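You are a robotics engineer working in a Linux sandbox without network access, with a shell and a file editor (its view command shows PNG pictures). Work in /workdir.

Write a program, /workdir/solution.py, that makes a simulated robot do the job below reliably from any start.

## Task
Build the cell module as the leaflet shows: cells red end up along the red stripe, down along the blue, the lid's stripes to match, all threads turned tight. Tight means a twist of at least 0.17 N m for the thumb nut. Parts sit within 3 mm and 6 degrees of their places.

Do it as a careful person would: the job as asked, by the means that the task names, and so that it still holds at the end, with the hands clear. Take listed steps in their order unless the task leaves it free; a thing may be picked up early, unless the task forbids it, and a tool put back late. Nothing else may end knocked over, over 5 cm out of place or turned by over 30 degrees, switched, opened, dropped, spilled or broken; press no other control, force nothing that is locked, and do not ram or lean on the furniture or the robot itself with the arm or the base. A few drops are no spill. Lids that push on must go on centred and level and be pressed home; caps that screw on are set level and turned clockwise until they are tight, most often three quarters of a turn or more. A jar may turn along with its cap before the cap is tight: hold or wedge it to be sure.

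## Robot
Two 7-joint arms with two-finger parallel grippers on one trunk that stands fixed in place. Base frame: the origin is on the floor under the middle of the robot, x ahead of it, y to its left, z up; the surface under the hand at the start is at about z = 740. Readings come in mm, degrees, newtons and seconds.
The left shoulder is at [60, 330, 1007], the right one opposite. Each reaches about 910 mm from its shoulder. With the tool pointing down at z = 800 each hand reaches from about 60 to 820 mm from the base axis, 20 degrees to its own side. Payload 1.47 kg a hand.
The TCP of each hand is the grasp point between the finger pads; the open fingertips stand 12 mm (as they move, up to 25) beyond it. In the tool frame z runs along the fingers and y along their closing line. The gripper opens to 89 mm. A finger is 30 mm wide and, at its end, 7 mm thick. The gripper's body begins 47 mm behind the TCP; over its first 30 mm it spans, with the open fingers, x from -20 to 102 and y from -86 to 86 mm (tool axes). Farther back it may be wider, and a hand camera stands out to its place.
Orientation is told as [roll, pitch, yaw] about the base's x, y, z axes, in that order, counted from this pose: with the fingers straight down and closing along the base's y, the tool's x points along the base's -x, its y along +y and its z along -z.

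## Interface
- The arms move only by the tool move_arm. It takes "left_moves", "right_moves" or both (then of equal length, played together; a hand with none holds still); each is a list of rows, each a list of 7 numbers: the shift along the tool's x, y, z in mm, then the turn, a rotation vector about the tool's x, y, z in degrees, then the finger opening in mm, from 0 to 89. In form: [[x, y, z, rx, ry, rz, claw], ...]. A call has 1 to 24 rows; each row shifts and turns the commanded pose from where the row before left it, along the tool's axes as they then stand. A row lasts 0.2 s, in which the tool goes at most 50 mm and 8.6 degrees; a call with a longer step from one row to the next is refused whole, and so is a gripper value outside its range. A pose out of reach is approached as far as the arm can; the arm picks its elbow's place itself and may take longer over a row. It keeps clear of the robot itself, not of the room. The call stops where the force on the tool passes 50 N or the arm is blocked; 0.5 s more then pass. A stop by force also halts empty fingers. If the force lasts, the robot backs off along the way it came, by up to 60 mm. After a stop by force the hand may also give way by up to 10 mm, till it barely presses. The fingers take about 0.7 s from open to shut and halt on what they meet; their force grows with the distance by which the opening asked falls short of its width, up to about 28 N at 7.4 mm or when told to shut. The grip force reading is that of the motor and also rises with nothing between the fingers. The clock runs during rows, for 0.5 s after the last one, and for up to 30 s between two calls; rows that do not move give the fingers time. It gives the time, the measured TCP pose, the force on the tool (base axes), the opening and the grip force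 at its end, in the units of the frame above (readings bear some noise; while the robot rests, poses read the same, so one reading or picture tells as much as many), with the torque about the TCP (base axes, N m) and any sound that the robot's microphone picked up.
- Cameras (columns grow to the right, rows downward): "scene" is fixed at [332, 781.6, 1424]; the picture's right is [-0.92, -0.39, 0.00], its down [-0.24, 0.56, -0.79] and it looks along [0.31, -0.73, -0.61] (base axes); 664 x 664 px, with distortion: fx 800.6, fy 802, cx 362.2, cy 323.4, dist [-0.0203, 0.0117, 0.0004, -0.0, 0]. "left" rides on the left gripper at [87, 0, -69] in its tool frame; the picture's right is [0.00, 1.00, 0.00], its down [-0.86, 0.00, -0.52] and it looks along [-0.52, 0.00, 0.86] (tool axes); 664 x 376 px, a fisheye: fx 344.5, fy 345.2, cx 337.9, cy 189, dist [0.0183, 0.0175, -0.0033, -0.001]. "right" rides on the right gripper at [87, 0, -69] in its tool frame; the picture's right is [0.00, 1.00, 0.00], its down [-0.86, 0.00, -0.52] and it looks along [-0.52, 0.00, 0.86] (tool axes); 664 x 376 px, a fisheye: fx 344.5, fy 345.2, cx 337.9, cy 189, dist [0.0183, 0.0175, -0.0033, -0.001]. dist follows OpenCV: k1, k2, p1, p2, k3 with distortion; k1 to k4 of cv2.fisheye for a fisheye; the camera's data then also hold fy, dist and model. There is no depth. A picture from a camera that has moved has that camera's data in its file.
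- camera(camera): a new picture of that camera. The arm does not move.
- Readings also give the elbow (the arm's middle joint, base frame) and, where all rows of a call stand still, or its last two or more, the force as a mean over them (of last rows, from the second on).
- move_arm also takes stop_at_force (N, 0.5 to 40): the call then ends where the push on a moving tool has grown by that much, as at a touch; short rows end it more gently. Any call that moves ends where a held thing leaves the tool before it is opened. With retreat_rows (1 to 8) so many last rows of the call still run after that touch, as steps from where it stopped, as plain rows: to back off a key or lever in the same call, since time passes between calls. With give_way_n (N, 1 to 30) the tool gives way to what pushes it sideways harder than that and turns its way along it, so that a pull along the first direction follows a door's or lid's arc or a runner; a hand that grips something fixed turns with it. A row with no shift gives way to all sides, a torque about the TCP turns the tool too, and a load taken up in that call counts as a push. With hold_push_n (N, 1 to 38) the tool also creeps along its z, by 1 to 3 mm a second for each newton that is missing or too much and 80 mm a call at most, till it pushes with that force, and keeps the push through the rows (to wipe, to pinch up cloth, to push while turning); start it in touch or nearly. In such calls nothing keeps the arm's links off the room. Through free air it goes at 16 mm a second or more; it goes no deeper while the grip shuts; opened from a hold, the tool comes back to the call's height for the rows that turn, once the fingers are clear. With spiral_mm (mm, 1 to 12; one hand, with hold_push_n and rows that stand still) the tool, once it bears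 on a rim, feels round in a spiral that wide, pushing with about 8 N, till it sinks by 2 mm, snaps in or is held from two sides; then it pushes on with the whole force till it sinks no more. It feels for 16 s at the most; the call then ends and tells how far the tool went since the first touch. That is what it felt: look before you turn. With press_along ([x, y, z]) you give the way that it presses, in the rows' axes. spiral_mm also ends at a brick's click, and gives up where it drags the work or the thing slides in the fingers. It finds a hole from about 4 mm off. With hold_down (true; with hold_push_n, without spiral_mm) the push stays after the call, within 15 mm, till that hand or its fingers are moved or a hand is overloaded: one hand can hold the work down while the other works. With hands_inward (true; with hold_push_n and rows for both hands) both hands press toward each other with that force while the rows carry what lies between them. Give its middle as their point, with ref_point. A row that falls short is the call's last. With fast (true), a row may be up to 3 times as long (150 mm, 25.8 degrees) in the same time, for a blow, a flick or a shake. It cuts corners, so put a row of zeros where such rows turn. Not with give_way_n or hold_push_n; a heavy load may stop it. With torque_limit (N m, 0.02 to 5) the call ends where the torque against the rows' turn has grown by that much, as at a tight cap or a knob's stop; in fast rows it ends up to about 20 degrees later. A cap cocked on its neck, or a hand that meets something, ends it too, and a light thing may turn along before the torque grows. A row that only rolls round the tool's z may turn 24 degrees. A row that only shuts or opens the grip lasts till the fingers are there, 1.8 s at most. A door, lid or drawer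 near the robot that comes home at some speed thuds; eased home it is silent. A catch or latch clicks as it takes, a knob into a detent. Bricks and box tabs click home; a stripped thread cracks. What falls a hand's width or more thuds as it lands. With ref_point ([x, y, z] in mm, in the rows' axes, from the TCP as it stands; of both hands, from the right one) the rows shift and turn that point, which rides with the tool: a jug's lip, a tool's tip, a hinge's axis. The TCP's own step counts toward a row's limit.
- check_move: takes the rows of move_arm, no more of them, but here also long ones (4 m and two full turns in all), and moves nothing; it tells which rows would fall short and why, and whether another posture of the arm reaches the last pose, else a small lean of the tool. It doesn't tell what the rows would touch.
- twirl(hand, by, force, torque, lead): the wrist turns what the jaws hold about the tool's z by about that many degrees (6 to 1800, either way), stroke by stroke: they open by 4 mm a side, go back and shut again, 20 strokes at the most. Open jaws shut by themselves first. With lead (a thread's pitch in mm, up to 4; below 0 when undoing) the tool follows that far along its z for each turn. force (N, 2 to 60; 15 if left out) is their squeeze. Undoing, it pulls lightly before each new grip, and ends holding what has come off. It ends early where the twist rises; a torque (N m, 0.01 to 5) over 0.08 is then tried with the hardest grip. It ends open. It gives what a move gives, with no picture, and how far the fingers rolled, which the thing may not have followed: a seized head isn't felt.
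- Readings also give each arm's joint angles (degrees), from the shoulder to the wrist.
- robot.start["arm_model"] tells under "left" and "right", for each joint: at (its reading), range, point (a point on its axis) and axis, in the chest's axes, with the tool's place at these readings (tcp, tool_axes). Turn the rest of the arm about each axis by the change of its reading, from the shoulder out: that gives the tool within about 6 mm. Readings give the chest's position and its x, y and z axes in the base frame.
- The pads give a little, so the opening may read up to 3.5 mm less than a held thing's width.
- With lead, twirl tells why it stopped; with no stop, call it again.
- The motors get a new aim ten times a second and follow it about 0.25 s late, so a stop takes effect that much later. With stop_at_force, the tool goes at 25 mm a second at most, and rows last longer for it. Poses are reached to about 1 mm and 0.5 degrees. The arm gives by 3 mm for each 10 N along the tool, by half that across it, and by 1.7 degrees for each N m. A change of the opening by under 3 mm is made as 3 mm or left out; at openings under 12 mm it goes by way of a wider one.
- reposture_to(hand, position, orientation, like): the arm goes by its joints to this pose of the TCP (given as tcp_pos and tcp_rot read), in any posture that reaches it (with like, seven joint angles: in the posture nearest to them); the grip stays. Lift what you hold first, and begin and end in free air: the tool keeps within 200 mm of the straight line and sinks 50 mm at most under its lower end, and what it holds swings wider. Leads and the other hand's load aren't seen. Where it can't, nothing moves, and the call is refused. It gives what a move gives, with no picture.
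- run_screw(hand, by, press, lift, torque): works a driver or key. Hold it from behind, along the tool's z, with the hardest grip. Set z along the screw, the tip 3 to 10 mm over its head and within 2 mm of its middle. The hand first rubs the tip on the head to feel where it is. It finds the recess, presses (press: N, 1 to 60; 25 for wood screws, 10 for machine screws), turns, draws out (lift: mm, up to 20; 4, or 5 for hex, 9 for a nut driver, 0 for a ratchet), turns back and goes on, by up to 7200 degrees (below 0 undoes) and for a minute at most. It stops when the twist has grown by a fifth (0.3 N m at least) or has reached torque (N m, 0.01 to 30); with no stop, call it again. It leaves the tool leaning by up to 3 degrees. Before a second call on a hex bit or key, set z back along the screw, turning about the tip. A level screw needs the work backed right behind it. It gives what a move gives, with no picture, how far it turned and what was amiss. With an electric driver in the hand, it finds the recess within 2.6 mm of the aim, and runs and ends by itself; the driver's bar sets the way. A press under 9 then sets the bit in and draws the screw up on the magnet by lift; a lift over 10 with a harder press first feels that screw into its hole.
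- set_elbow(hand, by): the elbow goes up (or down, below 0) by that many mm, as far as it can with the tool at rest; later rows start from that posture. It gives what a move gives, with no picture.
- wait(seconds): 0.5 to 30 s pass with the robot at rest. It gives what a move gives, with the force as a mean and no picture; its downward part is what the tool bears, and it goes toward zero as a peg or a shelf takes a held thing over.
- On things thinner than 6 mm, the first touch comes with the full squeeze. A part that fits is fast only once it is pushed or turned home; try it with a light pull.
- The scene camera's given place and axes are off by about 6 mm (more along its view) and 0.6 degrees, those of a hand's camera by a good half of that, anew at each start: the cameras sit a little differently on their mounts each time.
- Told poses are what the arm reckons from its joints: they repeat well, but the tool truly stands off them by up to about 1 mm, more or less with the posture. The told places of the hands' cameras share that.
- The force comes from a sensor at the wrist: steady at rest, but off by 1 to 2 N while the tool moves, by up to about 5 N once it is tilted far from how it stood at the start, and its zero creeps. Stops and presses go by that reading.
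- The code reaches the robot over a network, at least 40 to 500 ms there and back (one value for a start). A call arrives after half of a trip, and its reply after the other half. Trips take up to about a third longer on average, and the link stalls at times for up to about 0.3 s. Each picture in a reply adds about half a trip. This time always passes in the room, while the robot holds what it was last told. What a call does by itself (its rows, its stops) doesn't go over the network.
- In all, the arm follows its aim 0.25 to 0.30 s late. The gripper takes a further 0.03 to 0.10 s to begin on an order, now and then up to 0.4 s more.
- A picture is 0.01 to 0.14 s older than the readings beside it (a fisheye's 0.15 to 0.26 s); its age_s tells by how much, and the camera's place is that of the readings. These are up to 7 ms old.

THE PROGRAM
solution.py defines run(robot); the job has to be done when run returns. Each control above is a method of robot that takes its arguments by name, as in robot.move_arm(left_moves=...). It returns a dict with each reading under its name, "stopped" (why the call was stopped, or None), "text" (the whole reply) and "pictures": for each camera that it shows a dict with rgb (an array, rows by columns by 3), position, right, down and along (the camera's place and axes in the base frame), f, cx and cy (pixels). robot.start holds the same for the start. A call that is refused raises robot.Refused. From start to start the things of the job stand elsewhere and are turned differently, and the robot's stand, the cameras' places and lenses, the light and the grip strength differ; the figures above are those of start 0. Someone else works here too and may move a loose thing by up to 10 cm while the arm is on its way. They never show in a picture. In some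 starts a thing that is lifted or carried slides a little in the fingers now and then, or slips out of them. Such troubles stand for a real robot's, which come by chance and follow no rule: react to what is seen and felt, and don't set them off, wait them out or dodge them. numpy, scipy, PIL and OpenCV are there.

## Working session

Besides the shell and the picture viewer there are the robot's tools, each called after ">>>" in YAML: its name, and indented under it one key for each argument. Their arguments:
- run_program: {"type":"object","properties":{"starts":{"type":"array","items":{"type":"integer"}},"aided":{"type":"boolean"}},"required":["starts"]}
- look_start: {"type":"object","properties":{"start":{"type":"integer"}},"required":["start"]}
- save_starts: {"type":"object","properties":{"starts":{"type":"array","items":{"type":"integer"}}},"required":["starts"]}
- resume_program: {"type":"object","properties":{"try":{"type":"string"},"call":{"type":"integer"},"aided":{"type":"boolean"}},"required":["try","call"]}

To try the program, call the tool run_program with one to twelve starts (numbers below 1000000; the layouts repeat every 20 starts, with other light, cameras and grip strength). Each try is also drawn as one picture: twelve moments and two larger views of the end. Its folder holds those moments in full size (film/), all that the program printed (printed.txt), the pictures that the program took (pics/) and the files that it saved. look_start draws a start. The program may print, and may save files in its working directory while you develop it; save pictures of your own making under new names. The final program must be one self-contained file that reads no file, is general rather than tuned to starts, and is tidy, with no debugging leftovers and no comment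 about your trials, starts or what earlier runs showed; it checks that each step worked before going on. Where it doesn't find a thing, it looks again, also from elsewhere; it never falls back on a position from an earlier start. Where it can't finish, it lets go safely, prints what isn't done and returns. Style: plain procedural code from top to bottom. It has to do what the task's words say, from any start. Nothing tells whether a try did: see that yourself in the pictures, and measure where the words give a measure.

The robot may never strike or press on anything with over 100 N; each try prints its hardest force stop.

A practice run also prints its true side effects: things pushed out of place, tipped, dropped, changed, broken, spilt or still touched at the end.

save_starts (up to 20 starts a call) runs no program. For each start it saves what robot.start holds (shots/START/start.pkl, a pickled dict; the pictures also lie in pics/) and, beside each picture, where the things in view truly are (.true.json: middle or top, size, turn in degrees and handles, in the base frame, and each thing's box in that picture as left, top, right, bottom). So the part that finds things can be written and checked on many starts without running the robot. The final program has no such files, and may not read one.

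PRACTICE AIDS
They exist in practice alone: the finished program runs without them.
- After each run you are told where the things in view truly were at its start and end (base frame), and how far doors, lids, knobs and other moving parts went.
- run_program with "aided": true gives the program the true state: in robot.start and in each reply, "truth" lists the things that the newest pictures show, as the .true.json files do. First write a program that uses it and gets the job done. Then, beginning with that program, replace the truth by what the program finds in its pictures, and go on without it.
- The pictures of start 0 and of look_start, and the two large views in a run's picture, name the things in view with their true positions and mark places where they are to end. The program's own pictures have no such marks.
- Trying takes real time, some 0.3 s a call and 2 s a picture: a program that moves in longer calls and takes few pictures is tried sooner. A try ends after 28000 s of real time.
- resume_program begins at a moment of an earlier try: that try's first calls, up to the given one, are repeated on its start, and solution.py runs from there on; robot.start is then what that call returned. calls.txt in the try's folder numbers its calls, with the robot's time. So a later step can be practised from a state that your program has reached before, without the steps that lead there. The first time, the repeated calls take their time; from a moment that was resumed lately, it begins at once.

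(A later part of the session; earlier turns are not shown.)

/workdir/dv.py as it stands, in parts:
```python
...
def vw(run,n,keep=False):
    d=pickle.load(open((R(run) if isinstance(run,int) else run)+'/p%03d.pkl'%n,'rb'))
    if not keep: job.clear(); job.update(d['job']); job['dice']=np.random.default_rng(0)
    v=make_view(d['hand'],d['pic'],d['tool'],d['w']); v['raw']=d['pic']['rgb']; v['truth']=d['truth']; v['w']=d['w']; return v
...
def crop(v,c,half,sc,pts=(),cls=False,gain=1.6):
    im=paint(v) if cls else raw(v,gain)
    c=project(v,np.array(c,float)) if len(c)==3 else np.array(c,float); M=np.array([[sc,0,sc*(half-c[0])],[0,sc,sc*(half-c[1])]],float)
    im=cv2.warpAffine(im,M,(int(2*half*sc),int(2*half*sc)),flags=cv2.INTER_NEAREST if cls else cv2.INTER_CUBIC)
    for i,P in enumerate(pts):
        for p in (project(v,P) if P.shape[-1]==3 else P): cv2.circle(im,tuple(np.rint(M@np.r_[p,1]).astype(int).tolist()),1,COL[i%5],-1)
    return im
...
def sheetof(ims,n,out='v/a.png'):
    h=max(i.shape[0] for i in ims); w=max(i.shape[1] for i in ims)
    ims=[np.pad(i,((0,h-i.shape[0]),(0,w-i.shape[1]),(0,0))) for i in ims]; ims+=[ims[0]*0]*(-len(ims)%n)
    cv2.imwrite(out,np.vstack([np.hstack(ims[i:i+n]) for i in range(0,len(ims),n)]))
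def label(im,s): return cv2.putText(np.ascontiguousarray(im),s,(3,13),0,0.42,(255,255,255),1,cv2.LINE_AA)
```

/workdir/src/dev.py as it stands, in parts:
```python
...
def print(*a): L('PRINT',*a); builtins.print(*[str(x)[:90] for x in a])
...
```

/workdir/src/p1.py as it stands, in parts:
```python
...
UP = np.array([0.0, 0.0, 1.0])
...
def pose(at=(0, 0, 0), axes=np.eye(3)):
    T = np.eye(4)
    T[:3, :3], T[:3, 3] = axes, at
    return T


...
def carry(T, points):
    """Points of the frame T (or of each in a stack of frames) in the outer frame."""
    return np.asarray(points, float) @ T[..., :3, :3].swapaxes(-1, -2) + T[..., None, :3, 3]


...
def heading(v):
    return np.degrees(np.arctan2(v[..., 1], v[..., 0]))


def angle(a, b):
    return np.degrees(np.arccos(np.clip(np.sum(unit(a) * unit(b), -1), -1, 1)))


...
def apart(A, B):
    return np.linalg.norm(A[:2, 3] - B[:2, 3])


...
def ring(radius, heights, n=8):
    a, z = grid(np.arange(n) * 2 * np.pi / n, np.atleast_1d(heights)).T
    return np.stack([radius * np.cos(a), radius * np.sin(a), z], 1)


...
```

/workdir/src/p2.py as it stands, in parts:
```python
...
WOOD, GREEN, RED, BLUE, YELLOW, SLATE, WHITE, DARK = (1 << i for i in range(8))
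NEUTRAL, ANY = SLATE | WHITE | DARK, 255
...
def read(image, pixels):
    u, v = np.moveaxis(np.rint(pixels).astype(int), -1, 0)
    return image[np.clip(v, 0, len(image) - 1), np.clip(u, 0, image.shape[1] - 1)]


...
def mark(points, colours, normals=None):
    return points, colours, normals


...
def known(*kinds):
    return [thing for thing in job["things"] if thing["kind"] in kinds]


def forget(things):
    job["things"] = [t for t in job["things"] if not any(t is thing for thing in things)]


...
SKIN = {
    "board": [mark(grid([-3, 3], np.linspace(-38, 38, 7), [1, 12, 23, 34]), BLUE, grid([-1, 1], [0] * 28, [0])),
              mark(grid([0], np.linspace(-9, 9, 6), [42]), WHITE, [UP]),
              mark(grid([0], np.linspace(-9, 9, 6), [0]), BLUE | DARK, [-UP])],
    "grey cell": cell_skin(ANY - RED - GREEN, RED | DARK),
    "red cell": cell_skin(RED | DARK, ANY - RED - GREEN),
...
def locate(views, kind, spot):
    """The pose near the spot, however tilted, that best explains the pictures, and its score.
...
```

```bash
cd /workdir && cat src/p5.py src/dev.py src/flip.py dv.py lg.sh
```

```text
# ---------------------------------------------------------------- moving

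class Setback(Exception):
    """A step did not go as it should."""


def tool_pose(hand):
    reading = job["reading"]
    axes = Rotation.from_euler("xyz", reading[hand + "_tcp_rot"], degrees=True).as_matrix()
    return pose(reading[hand + "_tcp_pos"], axes @ DOWN)


def width(hand):
    return job["reading"][hand + "_gripper_width"]


def picture(hand):
    shot = job["robot"].camera(camera=hand)["pictures"][hand]
    return make_view(hand, shot, tool_pose(hand), width(hand))


def play(hand, poses, still=2, **options):
    """Runs the tool through the poses and lets it come to rest. Gives why it was stopped, or None."""
    rows, here = [], tool_pose(hand)
    for T in poses:
        step, here = inverse(here) @ T, T
        rows.append([*step[:3, 3], *Rotation.from_matrix(step[:3, :3]).as_rotvec(degrees=True)])
    rows = [[*map(float, row), float(job["opening"][hand])] for row in rows + [[0] * 6] * still]
    for i in range(0, len(rows), 24):
        job["reading"] = job["robot"].move_arm(**{hand + "_moves": rows[i:i + 24]}, **options)
        if job["reading"]["stopped"]:
            break
    return job["reading"]["stopped"]


def set_fingers(hand, opening):
    job["opening"][hand] = opening
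    play(hand, [], still=3)


def way(hand, start, end):
    """Poses along the straight line, turning the way round that keeps the wrist off its stop."""
    first, last = (np.r_[T[:3, 3], angle(T[:3, 2], -UP) * unit(np.cross(T[:3, 2], UP)), tool_yaw(hand, T)]
                   for T in (start, end))
    change = last - first
    if angle(start[:3, 0], end[:3, 0]) < 10:
        change[6] = (change[6] + 180) % 360 - 180
    n = int(max(np.linalg.norm(change[:3]) / 42, (np.linalg.norm(change[3:6]) + abs(change[6])) / 8)) + 1
    steps = first + np.arange(1, n + 1)[:, None] / n * change
    return [pose(s[:3], turn(*s[3:6]) @ turn(z=s[6]) @ DOWN) for s in steps]


def off_by(hand, goal):
    """How far the tool is from the goal; a degree counts as a millimetre."""
    step = inverse(tool_pose(hand)) @ goal
    return max(np.linalg.norm(step[:3, 3]), np.degrees(Rotation.from_matrix(step[:3, :3]).magnitude()))


def follow(hand, poses, **options):
    stopped = play(hand, poses, **options)
    if stopped or off_by(hand, poses[-1]) > 6:
        raise Setback(stopped or f"the {hand} hand fell short")


def move(hand, goal, **options):
    follow(hand, way(hand, tool_pose(hand), goal), **options)


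def settle(hand, goal):
    for _ in range(2):
        if off_by(hand, goal) > 0.5:
            move(hand, goal)


def feel(hand, goal, force):
    """Goes toward the goal until the tool meets that force. Gives how far over the goal it ends."""
    play(hand, way(hand, tool_pose(hand), goal), still=0, stop_at_force=force)
    return tool_pose(hand)[2, 3] - goal[2, 3]


def hover(goal, bottom):
    """The pose over the goal in which the hand may turn and travel with a part whose underside is at bottom."""
    return raised(goal, SAFE - bottom + 2 * max(angle(goal[:3, 2], -UP) - 35, 0))


def travel(hand, goal):
    """A move through free air that bends toward the robot where the leaflet is in the way."""
    if hand != job["hand"]:
        park(job["hand"])
        job["hand"] = hand
    here = tool_pose(hand)
    poses = straight = way(hand, here, goal)
    for back in (60, 120, 180):
        spots = carry(np.array(poses[:-1] or poses), np.r_[ring(90, 30), ring(110, -60), ring(70, [-160, -250])])
        if all(gaps(spots, block).min() > 0 for T in leaflets() for block in blocks_of("leaflet", T)):
            break
        middle = pose([-back, 0, 0]) @ straight[len(straight) // 2]
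        poses = way(hand, here, middle) + way(hand, middle, goal)
    follow(hand, poses)


def park_pose(hand):
    return pose([360, 450 * SIDE[hand], 1040], turn(z=-90 * SIDE[hand]) @ DOWN)


def elbow_up(hand):
    try:
        job["reading"] = job["robot"].reposture_to(
            hand=hand, position=park_pose(hand)[:3, 3].tolist(), orientation=[0, 0, -90 * SIDE[hand]],
            like=[-10, -10, 0, 125, 0, 60, 80])
    except job["robot"].Refused:
        move(hand, park_pose(hand))


def park(hand):
    job["opening"][hand] = 89
    travel(hand, park_pose(hand))
    if abs(job["reading"][hand + "_joint angles"][2]) > 25:
        elbow_up(hand)


def lookout(hand, spot, distance, yaw, lean):
    """A pose that looks at the spot, tilted as little as the arm's reach allows; or None."""
    outward, blocks = unit((spot - shoulder(hand)) * [1, 1, 0]), obstacles()
    for tilt in range(0, 40, 4):
        axes = turn(*tilt * np.cross(outward, UP)) @ turn(z=heading(outward) + yaw) @ DOWN
        T = pose(spot, axes @ turn(y=lean)) @ pose([30, 0, -distance])
        T[2, 3] = max(T[2, 3], SAFE + 25)
        if spare_reach(hand, T) > 15 and crowding(T[None], 0, 89, blocks) < 1.5:
            return T
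    return None


def pictures_of(spot, distance, angles, hands=HANDS):
    """Pictures of a spot on the table from these yaws and leans, by the hand that is better placed."""
    goals, merit = {}, {}
    for hand in hands:
        poses = [lookout(hand, np.r_[spot[:2], TABLE], distance, *pair) for pair in angles]
        goals[hand] = [T for T in poses if T is not None]
        merit[hand] = (sum(-T[2, 2] for T in goals[hand]) / len(angles) + SIDE[hand] * spot[1] / 1000
                       + 0.2 * (hand == job["hand"]))
    hand, views = max(hands, key=merit.get), []
    for goal in goals[hand]:
        job["opening"][hand] = 89
        travel(hand, goal)
        views.append(picture(hand))
    return views



# ================= DEV
import pickle, time, traceback, builtins, json, os
np.set_printoptions(suppress=True,linewidth=200,precision=1)
LOG=open('log.txt','w'); D={'n':0,'truth':None,'calls':0}
def L(*a): builtins.print('%5.0f #%d'%(job['reading']['time'],D['calls']),*a,file=LOG,flush=True)
def print(*a): L('PRINT',*a); builtins.print(*[str(x)[:90] for x in a])
def vec(T): return np.r_[T[:3,3],Rotation.from_matrix(T[:3,:3]).as_rotvec(degrees=True)]
def tv(T): return '%s yaw %.0f tilt %.1f'%(T[:3,3],heading(-T[:3,0]),angle(T[:3,2],DOWN[2]))
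class Spy:
    def __init__(s,r): s.r=r; s.start=r.start; s.Refused=r.Refused
    def __getattr__(s,n):
        def f(**k):
            D['calls']+=1; o=getattr(s.r,n)(**k)
            if n=='camera':
                h=k['camera']; D['truth']=o.get('truth'); D['n']+=1
                if h in HANDS: pickle.dump({'pic':dict(o['pictures'][h]),'hand':h,'tool':tool_pose(h),'w':width(h),'truth':o.get('truth'),'job':{k:v for k,v in job.items() if k not in('robot','reading','overview')}},open('p%03d.pkl'%D['n'],'wb'))
            elif n!='check_move':
                h=k.get('hand') or ('left' if 'left_moves' in k else 'right'); job['reading']=o
                L('   ',n[:4],h[0],len(k.get(h+'_moves',[])),{a[:6]:b for a,b in k.items() if a in('stop_at_force','spiral_mm','by')} or '',tv(tool_pose(h)),'w',width(h),'F',np.array(o[h+'_ft_force']),'j3 %.0f'%o[h+'_joint angles'][2],(o['stopped'] or '').split('): ')[-1][:34],o.get('fingers rolled',''))
            return o
        return f
NAME={'board':'protection board','lid':'contact lid','nut':'thumb nut'}
MID={'board':21,'lid':11.5,'nut':6.5}
def terr(kind,T):
    c=carry(T,[[0,0,MID.get(kind,32.5)]])[0]
    tt=[t for t in D['truth'] or [] if t['name']==NAME.get(kind,'battery cell')]
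    if not tt: return ''
    t=min(tt,key=lambda t:np.linalg.norm(c-t['centre'])); return 'err %s tilt %s'%(c-t['centre'],t['tilt'])
def wrap(name,after=None,before=None):
    f=globals()[name]
    def g(*a,**k):
        if before: before(*a,**k)
        t=time.process_time(); o=f(*a,**k); D['dt']=time.process_time()-t
        if after: after(o,*a,**k)
        return o
    globals()[name]=g
def stock(): return {k:'%d%s'%(len(known(k)),'*'*sum(t['askew'] for t in known(k))) for k in PARTS if known(k)}
wrap('fit_mount',lambda o,*a:L('MOUNT',vec(o[0]),vec(o[1]),o[2]))
wrap('measure',lambda o,views,T,shape,*a:L('  measure p%d'%D['n'],shape,vec(o[0]),o[1],terr(shape,o[0]) if shape!='frame' else ''))
wrap('shows',lambda o,views,kind,T:L('  shows p%d'%D['n'],kind,T[:3,3],'%.2f'%o))
wrap('look',lambda o,h:L('  look p%d'%D['n'],stock()))
wrap('get_to_know',lambda o:L('KNOWN',stock(),[(k,vec(T)[[0,1,5]].round().tolist()) for k,T in job['fixtures']]))
wrap('locate',lambda o,views,kind,spot:L('  LOCATE p%d'%D['n'],len(views),kind,carry(o[0],[[0,0,MID.get(kind,32.5)]])[0],'tilt %.0f yaw %.0f score %.2f'%(angle(o[0][:3,2],UP),heading(o[0][:3,2]),o[1]),terr(kind,o[0]),'%.1fs'%D['dt']))
wrap('inspect',lambda o,kind,spot:L('  inspected',stock(),'built',len(job['built'])),lambda kind,spot:L('INSPECT',kind,spot))
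wrap('search',None,lambda kind,spots:L('SEARCH',kind,len(spots),spots[0]) if missing(kind)>0 else 0)
wrap('strays',lambda o,v,kind:L('  strays p%d'%D['n'],[s[:2].round().tolist() for s in o[:6]],stock()))
wrap('plan_setting_aside',lambda o,t:L('  plan aside',t['kind'],t['pose'][:3,3],'cost %.0f'%o['cost'],'%.1fs'%D['dt']))
wrap('take',None,lambda step:L('TAKE',step['thing']['kind'],'ASKEW'*step['thing']['askew'],step['hand'],step['thing']['pose'][:3,3],'tilt %.0f cost %.0f'%(angle((step['thing']['pose']@step['grip'])[:3,2],-UP),step['cost']),step['hold']))
wrap('put_down',None,lambda step:L('PUT',step['place'][:3,3],'part tilt %.0f'%angle(step['place'][:3,2],UP)))
wrap('let_go',None,lambda step,b:L('  LETGO short %.1f'%(tool_pose(step['hand'])[2,3]-job['aim'][2,3])))
wrap('stands',lambda o,*a:L('  STANDS',o))
wrap('has_slid',lambda o,*a:L('  SLID') if o else 0)
wrap('recover',None,lambda:L('RECOVER'))
_run=run
def run(robot):
    t0=time.process_time()
    try: _run(Spy(robot))
    except Exception: L(traceback.format_exc()); raise
    builtins.print('built',len(job['built']),'cpu %.0f'%(time.process_time()-t0))


# harness: skip to the lid, then turn one nut upside down
_gtk=get_to_know
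def get_to_know():
    _gtk()
    keep=known('board',*CELLS)
    job['fixtures']+=[(t['kind'],t['pose']) for t in keep]; forget(keep)
    job['built']=[(k,s) for k in ('board',*CELLS) for s in SEATS[k]]
_bo=bring_one
_note=note
def note(kind,T,hand):
    if kind=='nut' and D.get('exp') is not None:
        if T[:3,2]@D['exp'][:3,2]<0: T=T@upside_down(kind)
        job['things'].append({'kind':kind,'pose':T,'score':1,'doubt':np.inf,'askew':True,'hand':hand}); D['exp']=None
    else: _note(kind,T,hand)
_pd=put_down
def put_down(step):
    _pd(step)
    if step['thing']['kind']=='nut':
        job['upset']=True
        if step['place'][2,2]<0.5: D['exp']=step['place']
def bring_one(kind):
    if kind=='nut' and not D.get('flipped'):
        D['flipped']=True; t=min(known('nut'),key=lambda t:t['pose'][0,3]); inspect('nut',t['pose'][:3,3]); t=min(known('nut'),key=lambda t:t['pose'][0,3])
        t.update(askew=True,hand=job['hand'],pose=t['pose']@upside_down('nut'))
    _bo(kind)
import glob,pickle,time,sys
for f in sorted(glob.glob('/workdir/src/p[1-9].py')): exec(compile(open(f).read(),f,'exec'))
np.set_printoptions(suppress=True,linewidth=200,precision=1)
def R(n): return sorted(glob.glob('/workdir/runs/%03d_*'%n))[0]
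def vec(T): return np.r_[T[:3,3],Rotation.from_matrix(T[:3,:3]).as_rotvec(degrees=True)]
def vw(run,n,keep=False):
    d=pickle.load(open((R(run) if isinstance(run,int) else run)+'/p%03d.pkl'%n,'rb'))
    if not keep: job.clear(); job.update(d['job']); job['dice']=np.random.default_rng(0)
    v=make_view(d['hand'],d['pic'],d['tool'],d['w']); v['raw']=d['pic']['rgb']; v['truth']=d['truth']; v['w']=d['w']; return v
PAL={0:(255,0,255),WOOD:(90,140,190),GREEN:(0,200,0),RED:(0,0,255),BLUE:(255,60,0),YELLOW:(0,255,255),SLATE:(130,110,90),WHITE:(255,255,255),DARK:(30,30,30)}
def paint(v):
    im=np.zeros(v['classes'].shape+(3,),np.uint8)
    for k,c in PAL.items(): im[v['classes']==k]=c
    return im
def raw(v,gain=1.6): return np.clip(v["raw"][:,:,::-1]*float(gain),0,255).astype(np.uint8)
COL=[(0,255,0),(255,0,255),(0,255,255),(0,128,255),(255,255,0)]
def crop(v,c,half,sc,pts=(),cls=False,gain=1.6):
    im=paint(v) if cls else raw(v,gain)
    c=project(v,np.array(c,float)) if len(c)==3 else np.array(c,float); M=np.array([[sc,0,sc*(half-c[0])],[0,sc,sc*(half-c[1])]],float)
    im=cv2.warpAffine(im,M,(int(2*half*sc),int(2*half*sc)),flags=cv2.INTER_NEAREST if cls else cv2.INTER_CUBIC)
    for i,P in enumerate(pts):
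        for p in (project(v,P) if P.shape[-1]==3 else P): cv2.circle(im,tuple(np.rint(M@np.r_[p,1]).astype(int).tolist()),1,COL[i%5],-1)
    return im
def over(v,T,shapes,c,half,sc,w=2,**k):
    pts=[[],[]]
    for s in shapes:
        pts[0]+= [carry(T,e[0]) for e in edges_of(s,carry(inverse(T),v['eye'][None,:3,3])[0])]; pts[1].append(find_edges(v,T,s,w)[1])
    return crop(v,carry(T,[c])[0],half,sc,[np.concatenate(p) for p in pts],**k)
def sheetof(ims,n,out='v/a.png'):
    h=max(i.shape[0] for i in ims); w=max(i.shape[1] for i in ims)
    ims=[np.pad(i,((0,h-i.shape[0]),(0,w-i.shape[1]),(0,0))) for i in ims]; ims+=[ims[0]*0]*(-len(ims)%n)
    cv2.imwrite(out,np.vstack([np.hstack(ims[i:i+n]) for i in range(0,len(ims),n)]))
def label(im,s): return cv2.putText(np.ascontiguousarray(im),s,(3,13),0,0.42,(255,255,255),1,cv2.LINE_AA)
#!/bin/bash
for r in "$@"; do echo "== $r"; grep -v "    move\|    repo\|shows\|measure\|look p\|  twir\|MOUNT" $r/log.txt | cut -c1-170; done
```

```bash
cd /workdir && cat src/p6.py
```

```text
# ---------------------------------------------------------------- getting to know the bench

def survey():
    """Looks over the bench with both hands and finds the leaflet and the frame."""
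    views = []
    for hand in HANDS:
        elbow_up(hand)
    for spots in ([(560, 400), (560, 130)], [(450, 250), (450, 0), (640, 250)]):
        for hand in HANDS:
            for x, y in spots:
                travel(hand, pose([x, y * SIDE[hand], 1030], turn(z=-90 * SIDE[hand]) @ DOWN @ turn(y=10)))
                views.append(picture(hand))
        job["fixtures"] = []
        job["fixtures"] = [("leaflet", found["pose"])
                           for found in scan(views, "leaflet", upright(0, range(-45, 46, 3)), 8, on_bench, 2000)]
        frames = [frame for view in views
                  for frame in scan([view], "frame", upright(0, range(0, 360, 4)), 3, on_bench, 2000)]
        if frames:
            job["frame"] = dict.fromkeys(HANDS, max(frames, key=lambda f: f["score"])["pose"])
            return views
    raise Setback("the cell frame was not found")


def calibrate(hand):
    """Looks at the frame from all sides, which tells where it and the hand's camera truly sit."""
    frame = job["frame"][hand]
    views = pictures_of(frame[:3, 3], 165, [(45, 0), (135, 15), (225, 0), (315, 15)], [hand])
    if len(views) < 3:
        raise Setback(f"the {hand} hand cannot look at the frame")
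    mount, frame, agreeing = fit_mount(views, frame)
    if agreeing < 90 * len(views):
        raise Setback(f"the {hand} camera does not show the frame clearly")
    job["mount"][hand], job["frame"][hand] = mount, frame
    return views


def get_to_know():
    views = survey()
    for hand in reversed(HANDS):
        views += calibrate(hand)
    for view in views:
        view["eye"] = view["told"] @ job["mount"][view["hand"]]
        take_stock(view)
    job["fixtures"] += [("board rest", raised(board["pose"], -3)) for board in known("board")]
    job["fixtures"] += [("cell block", T) for T in cell_blocks()]
    job["overview"] = views


def look(hand):
    view = picture(hand)
    take_stock(view)
    return view


# ---------------------------------------------------------------- looking for what is missing

OTHER_END = dict(zip(CELLS, CELLS[::-1]))


def note(kind, T, hand):
    """Enters a part that was found in any pose: as built in, as standing, or as askew."""
    if kind == "nut" and T[2, 2] < 0:
        T = T @ upside_down(kind)
    if kind in CELLS and missing(OTHER_END[kind]) > 0 and (missing(kind) <= 0 or T[2, 2] < -0.9):
        kind, T = OTHER_END[kind], T @ upside_down(kind)
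    standing = angle(T[:3, 2], UP) < 6
    for seat in free_seats(kind) if standing else ():
        off = inverse(job["frame"][hand] @ seat) @ T
        if np.linalg.norm(off[:3, 3] * [1, 1, 0.8]) < 3 and (kind != "lid" or off[0, 0] > 0.9):
            job["built"].append((kind, seat))
            return
    standing = standing and T[2, 3] < TABLE + 9 and loose_place(kind, T[:2, 3])
    if standing:
        T = pose([*T[:2, 3], 0]) @ SEARCH[kind][0][0] @ spun(heading(T[:3, 0]))
    job["things"].append({"kind": kind, "pose": T, "score": 1, "doubt": np.inf, "askew": not standing,
                          "hand": hand})


def stands(views, kind, T):
    """Whether pictures from all sides show a part that stands as it should near the pose T."""
    T, agreeing = measure(views, T, kind, leeway(kind, 3))
    return np.percentile(agreeing, 65) > AGREEING[kind] and shows(views, kind, T) > 0.5


def inspect(kind, spot):
    """Looks at a spot from all sides and takes note of the parts there, however they lie."""
    views = pictures_of(spot, 150, [(45, -10), (90, 20), (135, -10), (225, -10), (270, 20), (315, -10)])
    if len(views) < 2:
        return
    hand = views[0]["hand"]
    for view in views:
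        take_stock(view)
    near = sorted((t for t in known(*alike(kind)) if apart(t["pose"], pose(spot)) < 75),
                  key=lambda t: apart(t["pose"], pose(spot)))
    forget([t for t in near if t["askew"] or not stands(views, t["kind"], t["pose"])])
    forget([t for t in near if missing(t["kind"]) < 0][:1])
    if free_seats("lid") and apart(job["frame"][hand], pose(spot)) < 40:
        job["built"] = [(k, seat) for k, seat in job["built"] if shows(views, k, job["frame"][hand] @ seat) > 0.3]
    while any(missing(k) > 0 for k in alike(kind)):
        T, score = locate(views, kind, spot)
        if score < 0.68 or apart(T @ pose([0, 0, MIDDLE[kind]]), pose(spot)) > 85:
            break
        note(kind, T, hand)


def search(kind, spots):
    """Looks at each spot from two sides, and closely at whatever may be a missing part of this kind."""
    tried = []
    for yaw, spot in [(yaw, spot) for yaw in (110, 250) for spot in spots]:
        for view in pictures_of(spot, 230, [(yaw, 0)]) if missing(kind) > 0 else ():
            take_stock(view)
            hints = [t["pose"][:3, 3] for t in known(OTHER_END.get(kind)) if missing(t["kind"]) < 0]
            for hint in sorted(hints + strays(view, kind), key=lambda hint: apart(pose(hint), pose(spot))):
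                if (missing(kind) > 0 and apart(pose(hint), pose(spot)) < 260
                        and all(apart(pose(hint), pose(old)) > 50 for old in tried)):
                    tried.append(hint)
                    inspect(kind, hint)


def find(kind):
    """Looks for a missing part around where it was last seen and, when no other is left, everywhere."""
    frame = job["frame"][job["hand"]]
    last = job.pop("last seen", None)
    if last is not None:
        before = known(kind)
        search(kind, [last[:3, 3]])
        fresh = [t["pose"] for t in known(kind) if not t["askew"] and job["upset"]
                 and all(apart(t["pose"], old["pose"]) > 8 for old in before)]
        for T in [last] if missing(kind) > 0 else fresh:
            inspect(kind, T[:3, 3])
    if free_seats(kind) and not known(kind):
        spots = grid(frame[0, 3] + np.array([-230, -40, 130]), [-360, -120, 120, 360], [TABLE])
        search(kind, sorted([frame[:3, 3], *spots[on_bench(spots[:, :2])]],
                            key=lambda spot: (spot[1] * SIDE[job["hand"]] < 0, abs(spot[1]))))


# ---------------------------------------------------------------- taking and placing

# how far over its seat a part first meets the module
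ENTRY = {"board": 27, "grey cell": 13, "red cell": 13, "lid": 21, "nut": 10}


def holding(step):
    return -3.5 < width(step["hand"]) - step["hold"][0] < 3.5


def approach(step):
    """Brings the open fingers around a standing thing, measuring it from above and from close by.
    Gives its pose."""
    hand, grip, kind, T = step["hand"], step["grip"], step["thing"]["kind"], step["thing"]["pose"]
    job["opening"][hand] = 70
    travel(hand, hover(T @ grip, T[2, 3]))
    far = look(hand)
    thing = min(known(kind), key=lambda t: apart(t["pose"], T), default=None)
    if thing is None or apart(thing["pose"], T) > 12 or shows([far], kind, thing["pose"]) < 0.5:
        raise Setback(f"the {kind} is not where it was")
    step["thing"], found = thing, thing["pose"]
    if kind == "board" and found[:3, 0] @ T[:3, 0] < 0:
        found = found @ spun(180)
    T, _ = measure([far], found, kind, leeway(kind, 0.3))
    if tool_costs((T @ grip)[None], 50, *step["hold"][:2], thing)[hand][0] > TOUCH + 45:
        raise Setback(f"there is no room for the fingers at the {kind}")
    job["opening"][hand] = step["hold"][1]
    move(hand, raised(T @ grip, BLOCKS[kind][-1][-1] - HOLD[kind][3] + 35))
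    move(hand, T @ grip, stop_at_force=4)
    near = picture(hand)
    T, agreeing = measure([far, near], T, kind, leeway(kind, 1 if kind in ("lid", "nut") else 4), (14, 8, 4, 2, 2))
    if agreeing[1] < AGREEING[kind]:
        raise Setback(f"the {kind} is not between the fingers")
    settle(hand, T @ grip)
    return T


def approach_askew(step):
    """Brings the open fingers around a fallen thing, feeling for what it lies on. Gives its pose."""
    hand, thing, (shut, opened, _) = step["hand"], step["thing"], step["hold"]
    T = job["frame"][hand] @ inverse(job["frame"][thing["hand"]]) @ thing["pose"]
    goal, advance = T @ step["grip"], fingertip(shut) - fingertip(opened)
    job["opening"][hand] = opened
    travel(hand, hover(goal, lowest(thing["kind"], T)))
    settle(hand, raised(goal, 70))
    move(hand, raised(goal, 35), stop_at_force=4)
    settle(hand, raised(goal, 35))
    if feel(hand, raised(goal, -advance - 2.5), 3) > advance + 12:
        raise Setback(f"something keeps the fingers from the {thing['kind']}")
    move(hand, raised(tool_pose(hand), advance + 1))
    return T


def take(step):
    """Picks the planned thing up and notes its pose in the tool's frame."""
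    hand, grip, kind = step["hand"], step["grip"], step["thing"]["kind"]
    job["step"], job["aim"] = step, step["thing"]["pose"] @ grip
    T = approach_askew(step) if step["thing"]["askew"] else approach(step)
    set_fingers(hand, 0)
    if not holding(step):
        raise Setback(f"the fingers did not close on the {kind}")
    forget([step["thing"]])
    off = inverse(tool_pose(hand)) @ T @ grip
    job["upset"] = False
    step["held"] = pose(off[:3, 3] * [1, 0, 1], turn(y=np.degrees(off[0, 2]))) @ inverse(grip)
    move(hand, hover(tool_pose(hand), lowest(kind, T)))


def let_go(step, bottom):
    hand, here = step["hand"], tool_pose(step["hand"])
    set_fingers(hand, step["hold"][2])
    del step["held"]
    feel(hand, raised(here, 30), 6)
    job["opening"][hand] = max(step["hold"][2], 60)
    move(hand, hover(here, bottom))


def refresh_frame(view):
    hand = view["hand"]
    job["frame"][hand], _ = measure([view], job["frame"][hand], "frame",
                                    [0.5, 0.5, 0.01, 0.01, 0.01, 0.3], (4, 3, 2, 2))


def has_slid(view, step):
    kind, T = step["thing"]["kind"], view["tool"] @ step["held"]
    found, agreeing = measure([view], T, kind, [0.5, 0.5, 4, 0.01, 0.01, 0.01], (10, 6, 3, 2))
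    return agreeing[0] < 0.75 * AGREEING[kind] or abs(found[2, 3] - T[2, 3]) > 4


def lower(step, goal, entry):
    """Lowers the held part until it bears. Where that is too early, it is felt into its opening, set
    straight and lowered again. Tells whether it is home."""
    hand = step["hand"]
    move(hand, raised(goal, entry + 12), stop_at_force=5)
    settle(hand, raised(goal, entry + 12))
    for _ in range(3):
        short = feel(hand, raised(goal, -6), 8) - 6
        if short < 6.5 or not holding(step):
            return holding(step)
        if short > entry - 4:
            play(hand, [], still=4, hold_push_n=8, spiral_mm=4, press_along=(-tool_pose(hand)[2, :3]).tolist())
        foot = ((tool_pose(hand) - goal) @ step["held"])[:3, 3]
        goal = pose([*foot[:2], 0]) @ goal
        feel(hand, raised(goal, foot[2] + 3), 10)
    return False


def build_in(step, seat):
    hand, kind = step["hand"], step["thing"]["kind"]
    tool = seat @ step["spin"] @ inverse(step["held"])
    bottom = TABLE + seat[2, 3] - (22 if kind in ("lid", "nut") else 0)
    job["aim"] = job["frame"][hand] @ tool
    travel(hand, hover(job["aim"], bottom))
    view = picture(hand)
    if not holding(step) or has_slid(view, step):
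        raise Setback(f"the {kind} has slid in the fingers")
    if kind not in ("lid", "nut"):
        refresh_frame(view)
    move(hand, hover(job["frame"][hand] @ tool, bottom))
    if not lower(step, job["frame"][hand] @ tool, ENTRY[kind]):
        raise Setback(f"the {kind} did not go into its place")
    let_go(step, bottom)
    view = look(hand)
    if shows([view], kind, job["frame"][hand] @ seat) < 0.4:
        raise Setback(f"the {kind} does not show in its place")
    if kind not in ("lid", "nut"):
        refresh_frame(view)
    job["built"].append((kind, seat))
    job["step"] = None


def put_down(step):
    """Sets the held part on the planned free place."""
    hand, place = step["hand"], step["place"]
    bottom = lowest(step["thing"]["kind"], place)
    goal = job["aim"] = place @ inverse(step["held"])
    travel(hand, hover(goal, bottom))
    move(hand, raised(goal, 70))
    move(hand, raised(goal, 20), stop_at_force=4)
    if feel(hand, raised(goal, -10), 1.5) > 25 or not holding(step):
        raise Setback(f"the {step['thing']['kind']} could not be set down")
    let_go(step, bottom)
    job["step"], job["last seen"] = None, place


def set_aside(step):
    take(step)
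    put_down(step)
    find(step["thing"]["kind"])


def recover():
    """Lifts the hand clear after a setback; what it still holds is set down on a free place."""
    hand, step = job["hand"], job["step"]
    loaded = step is not None and "held" in step and holding(step)
    if not loaded and job["opening"][hand] == 0:
        set_fingers(hand, min(width(hand) + 8, 89))
    here = tool_pose(hand)
    if step is not None and not loaded:
        forget([step["thing"]])
        job["step"], job["last seen"] = None, here if "held" in step else job["aim"] @ inverse(step["grip"])
    if step is not None and (loaded or "held" not in step):
        job["failed"].append(job["aim"])
    clear = hover(here, min(here[2, 3] - (80 if loaded else 40), SAFE - 10))
    feel(hand, raised(here, min(clear[2, 3] - here[2, 3], 30)), 15)
    play(hand, way(hand, tool_pose(hand), clear))
    if loaded:
        kind = step["thing"]["kind"]
        _, step["place"] = plan_setting_down(hand, kind, step["grip"], step["hold"], step.get("lying"),
                                             free_spots(kind))
        put_down(step)


def covered(seat):
    """Whether a fallen thing lies over the seat."""
    spot = (job["frame"][job["hand"]] @ seat)[:3, 3]
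    return any(gaps(spot, block) < 10 for t in job["things"] if t["askew"]
               for block in blocks_of(t["kind"], t["pose"]))


def bring_one(kind):
    """Brings a part of this kind to the seat that is hardest to reach, or clears the way for that."""
    count = len(job["built"])
    find(kind)
    if len(job["built"]) != count:
        return
    for thing in [t for t in job["things"] if t["askew"]]:
        step = plan_setting_aside(thing)
        if step["cost"] < np.inf:
            return set_aside(step)
    things = [t for t in known(kind) if not t["askew"]]
    seats = [seat for seat in free_seats(kind) if not covered(seat)]
    if not things or not seats:
        job["attempts"] += 7
        raise Setback(f"no {kind} was found that a hand can take")
    puts = [grip_costs(kind, job["frame"][job["hand"]] @ seat, HOLD[kind][2]) for seat in seats]
    least = [min((grips(kind)[1][:, None] + put[hand]).min() for hand in HANDS) for put in puts]
    i = int(np.argmax(least))
    step = min((plan_building(t, grip_costs(kind, t["pose"], HOLD[kind][1], t), seats[i], puts[i]) for t in things),
               key=lambda step: step["cost"])
    if step["cost"] > least[i] + (TOUCH if kind == "board" or job["relayed"] else 35):
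        neighbours = [t for t in job["things"] if 0 < min(apart(t["pose"], own["pose"]) for own in things) < 110]
        for group in (things, neighbours):
            aside = min(map(plan_setting_aside, group), key=lambda step: step["cost"], default=step)
            if aside["cost"] < min(TOUCH, step["cost"] - least[i]):
                job["relayed"] = group is things
                return set_aside(aside)
    if step["cost"] > 2 * TOUCH:
        job["last seen"] = things[0]["pose"]
        raise Setback(f"no hand can bring the {kind} to its place")
    take(step)
    build_in(step, seats[i])


# ---------------------------------------------------------------- tightening

def loose_nuts():
    return [seat for kind, seat in job["built"] if kind == "nut" and seat[2, 3] > 80]


def tighten(seat):
    """Runs the nut down its stud and turns it until the twist is well over what is asked."""
    options = []
    for hand in HANDS:
        for yaw in range(0, 360, 30):
            T = job["frame"][hand] @ seat @ pose([0, 0, 29], turn(z=yaw) @ DOWN)
            spare = min(spare_reach(hand, raised(T, 25)), 40) + 10 * (hand == job["hand"])
            options.append((spare - 0.02 * angle(T[:3, 0], tool_pose(hand)[:3, 0]), hand, T))
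    _, hand, T = max(options, key=lambda option: option[0])
    job["opening"][hand] = 40
    travel(hand, raised(T, 25))
    view, others = picture(hand), [(kind, taken) for kind, taken in job["built"] if taken is not seat]
    nut, _ = measure([view], job["frame"][hand] @ seat, "nut", [1, 1, 0.2, 0.01, 0.01, 0.01])
    if shows([view], "nut", raised(nut, -3)) < 0.5:
        job["built"], job["last seen"] = others, nut
        raise Setback("the nut is not on its stud")
    T[:2, 3] = nut[:2, 3]
    move(hand, T, stop_at_force=4)
    rolled, was_tight = 0, False
    for _ in range(6):
        here = tool_pose(hand)
        settle(hand, pose([*T[:2, 3], max(here[2, 3], T[2, 3] - 6)], turn(z=heading(-here[:3, 0])) @ DOWN))
        job["reading"] = job["robot"].twirl(hand=hand, by=1800, torque=0.24, lead=1.0)
        job["opening"][hand] = width(hand)
        rolled += job["reading"].get("fingers rolled", 0)
        tight = "torque asked" in (job["reading"]["stopped"] or "")
        if tight and (rolled > 1800 or was_tight):
            job["built"] = others + [("nut", raised(seat, -6))]
            feel(hand, raised(tool_pose(hand), 35), 6)
            return
        was_tight = tight
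    job["attempts"] += 5
    raise Setback("the nut did not come tight")


# ---------------------------------------------------------------- the job

def undone():
    """What is still to do, in the leaflet's order."""
    return ([kind for kind in PARTS for _ in free_seats(kind)]
            + ["tightening"] * (len(loose_nuts()) + len(free_seats("nut"))))


def next_step():
    if not job["overview"]:
        get_to_know()
    elif loose_nuts():
        tighten(loose_nuts()[0])
    else:
        bring_one(undone()[0])


def run(robot):
    job.clear()
    job.update(robot=robot, reading=robot.start, hand="left", opening=dict.fromkeys(HANDS, 89),
               mount=dict.fromkeys(HANDS, np.eye(4)), wood={}, fixtures=[], overview=[], things=[], built=[],
               failed=[], step=None)
    fewest, upset = np.inf, False
    while undone():
        if len(undone()) < fewest:
            fewest = len(undone())
            job.update(attempts=0, upset=False, relayed=False)
        job["attempts"] += 1
        if job["attempts"] > 16:
            break
        try:
            if upset:
                recover()
            upset = False
            next_step()
        except (Setback, robot.Refused) as setback:
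            print(f"setback: {setback}")
            job["upset"] = upset = True
    for _ in range(3):
        try:
            if upset:
                recover()
            park(job["hand"])
            break
        except (Setback, robot.Refused):
            upset = True
    print("not done: " + ", ".join(undone()) if undone() else "the cell module is built")
```

```bash
cd /workdir && cat > c1.py <<'E'
exec(open('dv.py').read())
ims=[]
for n in list(range(17,23))+list(range(24,30)):
    v=vw('runs/014_start133',n)
    t=[t for t in v['truth'] if t['name']=='thumb nut']
    c=min(t,key=lambda t:np.linalg.norm(np.array(t['centre'][:2])-([437,17] if n>23 else job_last if 0 else [437,17])))['centre'] if t else [437,17,752]
    if n<23: print(n,[x['centre'] for x in t])
    ims.append(label(crop(v,c,32,3),str(n)))
    ims.append(crop(v,c,32,3,cls=True))
sheetof(ims,6)
E
python3 c1.py
```

```text
17 [[531.0, -226.0, 746.0], [445.0, -87.0, 746.0]]
18 [[531.0, -226.0, 746.0], [445.0, -87.0, 746.0]]
19 [[531.0, -226.0, 746.0], [445.0, -87.0, 746.0]]
20 [[531.0, -226.0, 746.0], [445.0, -87.0, 746.0]]
21 [[531.0, -226.0, 746.0], [445.0, -87.0, 746.0]]
22 [[531.0, -226.0, 746.0], [445.0, -87.0, 746.0]]
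```

View /workdir/v/a.png

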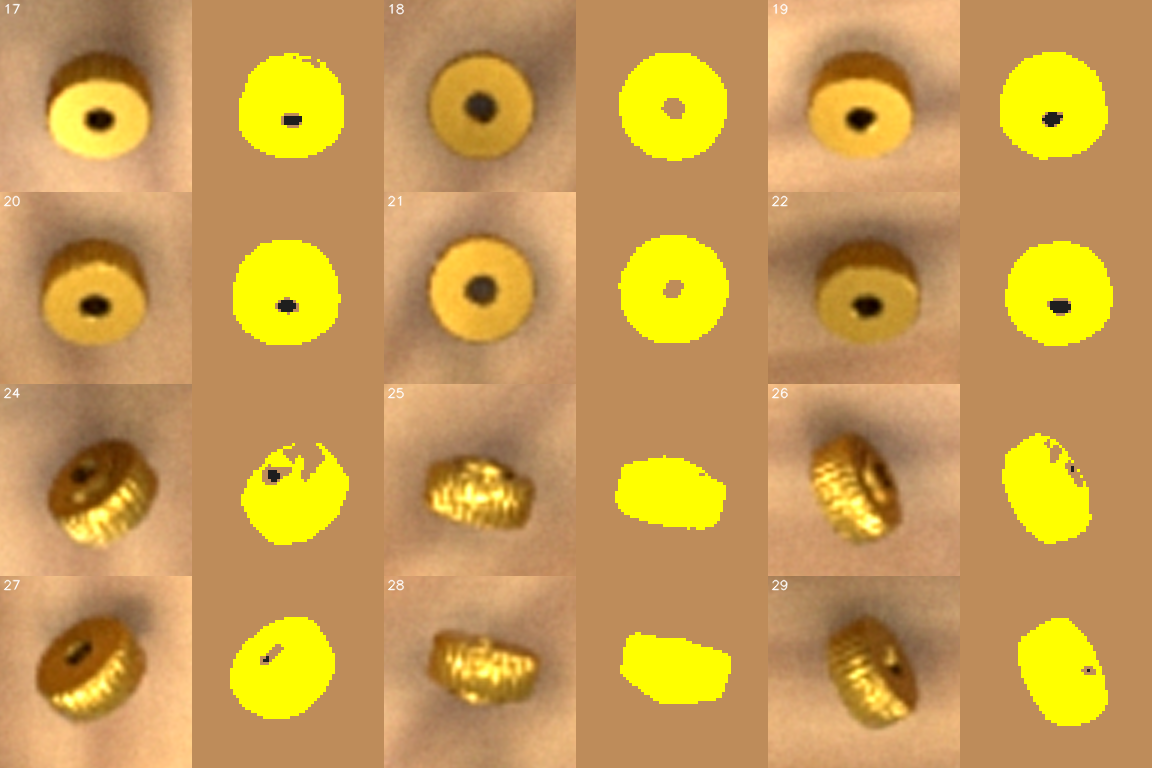

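```bash
cd /workdir && cat > c2.py <<'E'
exec(open('dv.py').read())
sets=[range(24,30),range(38,44),range(45,51),range(55,61),range(65,71)]
for name,sk in [('a',[mark(ring(11.2, [2.5, 12.2], 16), YELLOW)]),('b',[mark(ring(11.5, [2.3, 12.5], 16), YELLOW)]),('c',[mark(ring(10.8, [3, 12], 16), YELLOW)])]:
  SKIN['nut']=sk
  for s in sets+[range(17,23)]:
    vs=[vw('runs/014_start133',n) for n in s]
    spot=np.array([437,17,752.]) if s[0]>20 else np.array([445,-87,746.])
    forget([t for t in known('nut') if apart(t['pose'],pose(spot))<30])
    T,sc=locate(vs,'nut',spot)
    print(name,s[0],carry(T,[[0,0,7.3]])[0],'tilt %.0f yaw %.0f score %.2f'%(angle(T[:3,2],UP),heading(T[:3,2]),sc))
E
python3 c2.py; grep -n "LOCATE\|INSPECT" runs/014_start133/log.txt | head -40
```

```text
a 24 [435.9  19.1 753.2] tilt 88 yaw -63 score 0.82
a 38 [437.6  18.1 751.3] tilt 88 yaw -61 score 0.84
a 45 [437.7  18.  751.4] tilt 93 yaw 119 score 0.84
a 55 [437.4  18.2 751.9] tilt 88 yaw -60 score 0.83
a 65 [437.6  18.2 751.7] tilt 89 yaw -60 score 0.84
a 17 [444.6 -86.2 748.9] tilt 178 yaw 155 score 0.93
b 24 [436.4  18.6 752.7] tilt 96 yaw 118 score 0.76
b 38 [437.7  17.9 750.9] tilt 87 yaw -62 score 0.76
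b 45 [437.8  17.7 750.8] tilt 93 yaw 118 score 0.77
b 55 [437.6  18.2 751.3] tilt 91 yaw -64 score 0.75
b 65 [438.   18.  751.2] tilt 91 yaw 116 score 0.77
b 17 [444.3 -86.4 750.2] tilt 90 yaw 81 score 0.88
c 24 [435.8  18.8 753.7] tilt 91 yaw 121 score 0.89
c 38 [437.4  18.4 751.2] tilt 89 yaw -60 score 0.92
c 45 [437.4  18.3 751.7] tilt 88 yaw -61 score 0.92
c 55 [437.1  18.3 752. ] tilt 88 yaw -61 score 0.90
c 65 [437.3  18.4 751.7] tilt 90 yaw -61 score 0.92
c 17 [444.4 -86.1 749.2] tilt 178 yaw -1 score 0.97
51:  115 #54 INSPECT nut [441.8 -87.3 740. ]
88:  184 #87 INSPECT nut [435.5  19.  740. ]
97:  204 #99   LOCATE p29 6 nut [437.2  17.7 751.7] tilt 77 yaw -70 score 0.64 err [ 0.2  0.7 -0.3] tilt 90 0.2s
152:  434 #140 INSPECT nut [436.9  17.1 755. ]
161:  455 #152   LOCATE p43 6 nut [438.9  16.  751.7] tilt 82 yaw 122 score 0.62 err [ 1.9 -1.  -0.3] tilt 90 0.2s
165:  458 #154 INSPECT nut [429.2  24.2 740. ]
175:  483 #167   LOCATE p50 6 nut [438.8  16.  751.7] tilt 93 yaw -58 score 0.61 err [ 1.8 -1.  -0.3] tilt 90 0.2s
196:  503 #179 INSPECT nut [438.1  18.4 740. ]
205:  524 #191   LOCATE p60 6 nut [439.1  15.8 751.9] tilt 82 yaw 121 score 0.60 err [ 2.1 -1.2 -0.1] tilt 90 0.2s
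226:  546 #203 INSPECT nut [438.5  18.  740. ]
235:  566 #215   LOCATE p70 6 nut [438.4  16.4 751.2] tilt 85 yaw -62 score 0.61 err [ 1.4 -0.6 -0.8] tilt 90 0.3s
301:  926 #266 INSPECT nut [650.3  90.7 821.6]
309:  951 #279   LOCATE p85 6 nut [650.5  27.  827.6] tilt 91 yaw -1 score 0.47 err [ 0.5 58.   3.6] tilt 0 0.2s
```

```bash
cd /workdir && cat > c2.py <<'E'
exec(open('dv.py').read())
sets=[range(24,30),range(38,44),range(45,51),range(55,61),range(65,71)]
H=lambda n:[mark(ring(1.5,13,n),ANY-YELLOW,[UP]),mark(ring(1.5,0,n),ANY-YELLOW,[-UP])]
for name,sk in [('a',[mark(ring(11.2, [2.5, 12.2], 16), YELLOW)]+H(4)),('c',[mark(ring(10.8, [2, 11], 16), YELLOW)]+H(4)),('d',[mark(ring(10.8, [2, 11], 16), YELLOW)]+H(8))]:
  SKIN['nut']=sk
  for s in sets+[range(17,23),range(80,86)]:
    vs=[vw('runs/014_start133',n) for n in s]
    spot=np.array([437,17,752.]) if s[0]>20 else np.array([445,-87,746.])
    if s[0]==80: spot=np.array([650,90,821.])
    forget([t for t in known('nut') if apart(t['pose'],pose(spot))<30])
    T,sc=locate(vs,'nut',spot)
    print(name,s[0],carry(T,[[0,0,6.5]])[0],'tilt %.0f yaw %.0f score %.2f'%(angle(T[:3,2],UP),heading(T[:3,2]),sc))
E
python3 c2.py
```

```text
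a 24 [436.6  18.4 753.6] tilt 94 yaw 118 score 0.82
a 38 [438.   17.5 751.3] tilt 91 yaw 120 score 0.84
a 45 [437.8  17.2 751.8] tilt 92 yaw 120 score 0.84
a 55 [437.8  17.1 751.8] tilt 92 yaw 119 score 0.83
a 65 [438.   17.5 751.4] tilt 90 yaw 119 score 0.84
a 17 [444.6 -86.1 748. ] tilt 3 yaw 164 score 0.92
a 80 [651.7  26.5 825.6] tilt 90 yaw -177 score 0.47
c 24 [435.5  18.8 753.6] tilt 89 yaw -63 score 0.88
c 38 [437.5  18.1 751.8] tilt 89 yaw 118 score 0.91
c 45 [437.6  18.1 751.7] tilt 88 yaw -61 score 0.91
c 55 [437.6  18.1 751.9] tilt 92 yaw 119 score 0.90
c 65 [437.3  18.2 751.7] tilt 89 yaw -60 score 0.91
c 17 [444.4 -86.  748.9] tilt 2 yaw 127 score 0.95
c 80 [650.8  29.3 825.3] tilt 88 yaw 0 score 0.48
d 24 [435.7  19.  753.6] tilt 91 yaw 118 score 0.88
d 38 [437.6  18.2 752.2] tilt 89 yaw -61 score 0.90
d 45 [437.7  18.1 751.7] tilt 90 yaw -63 score 0.90
d 55 [437.4  18.1 752.3] tilt 90 yaw -62 score 0.89
d 65 [437.6  18.3 751.9] tilt 90 yaw 119 score 0.91
d 17 [444.4 -86.  748.2] tilt 3 yaw 51 score 0.93
d 80 [650.9  29.  825.3] tilt 89 yaw 3 score 0.46
```

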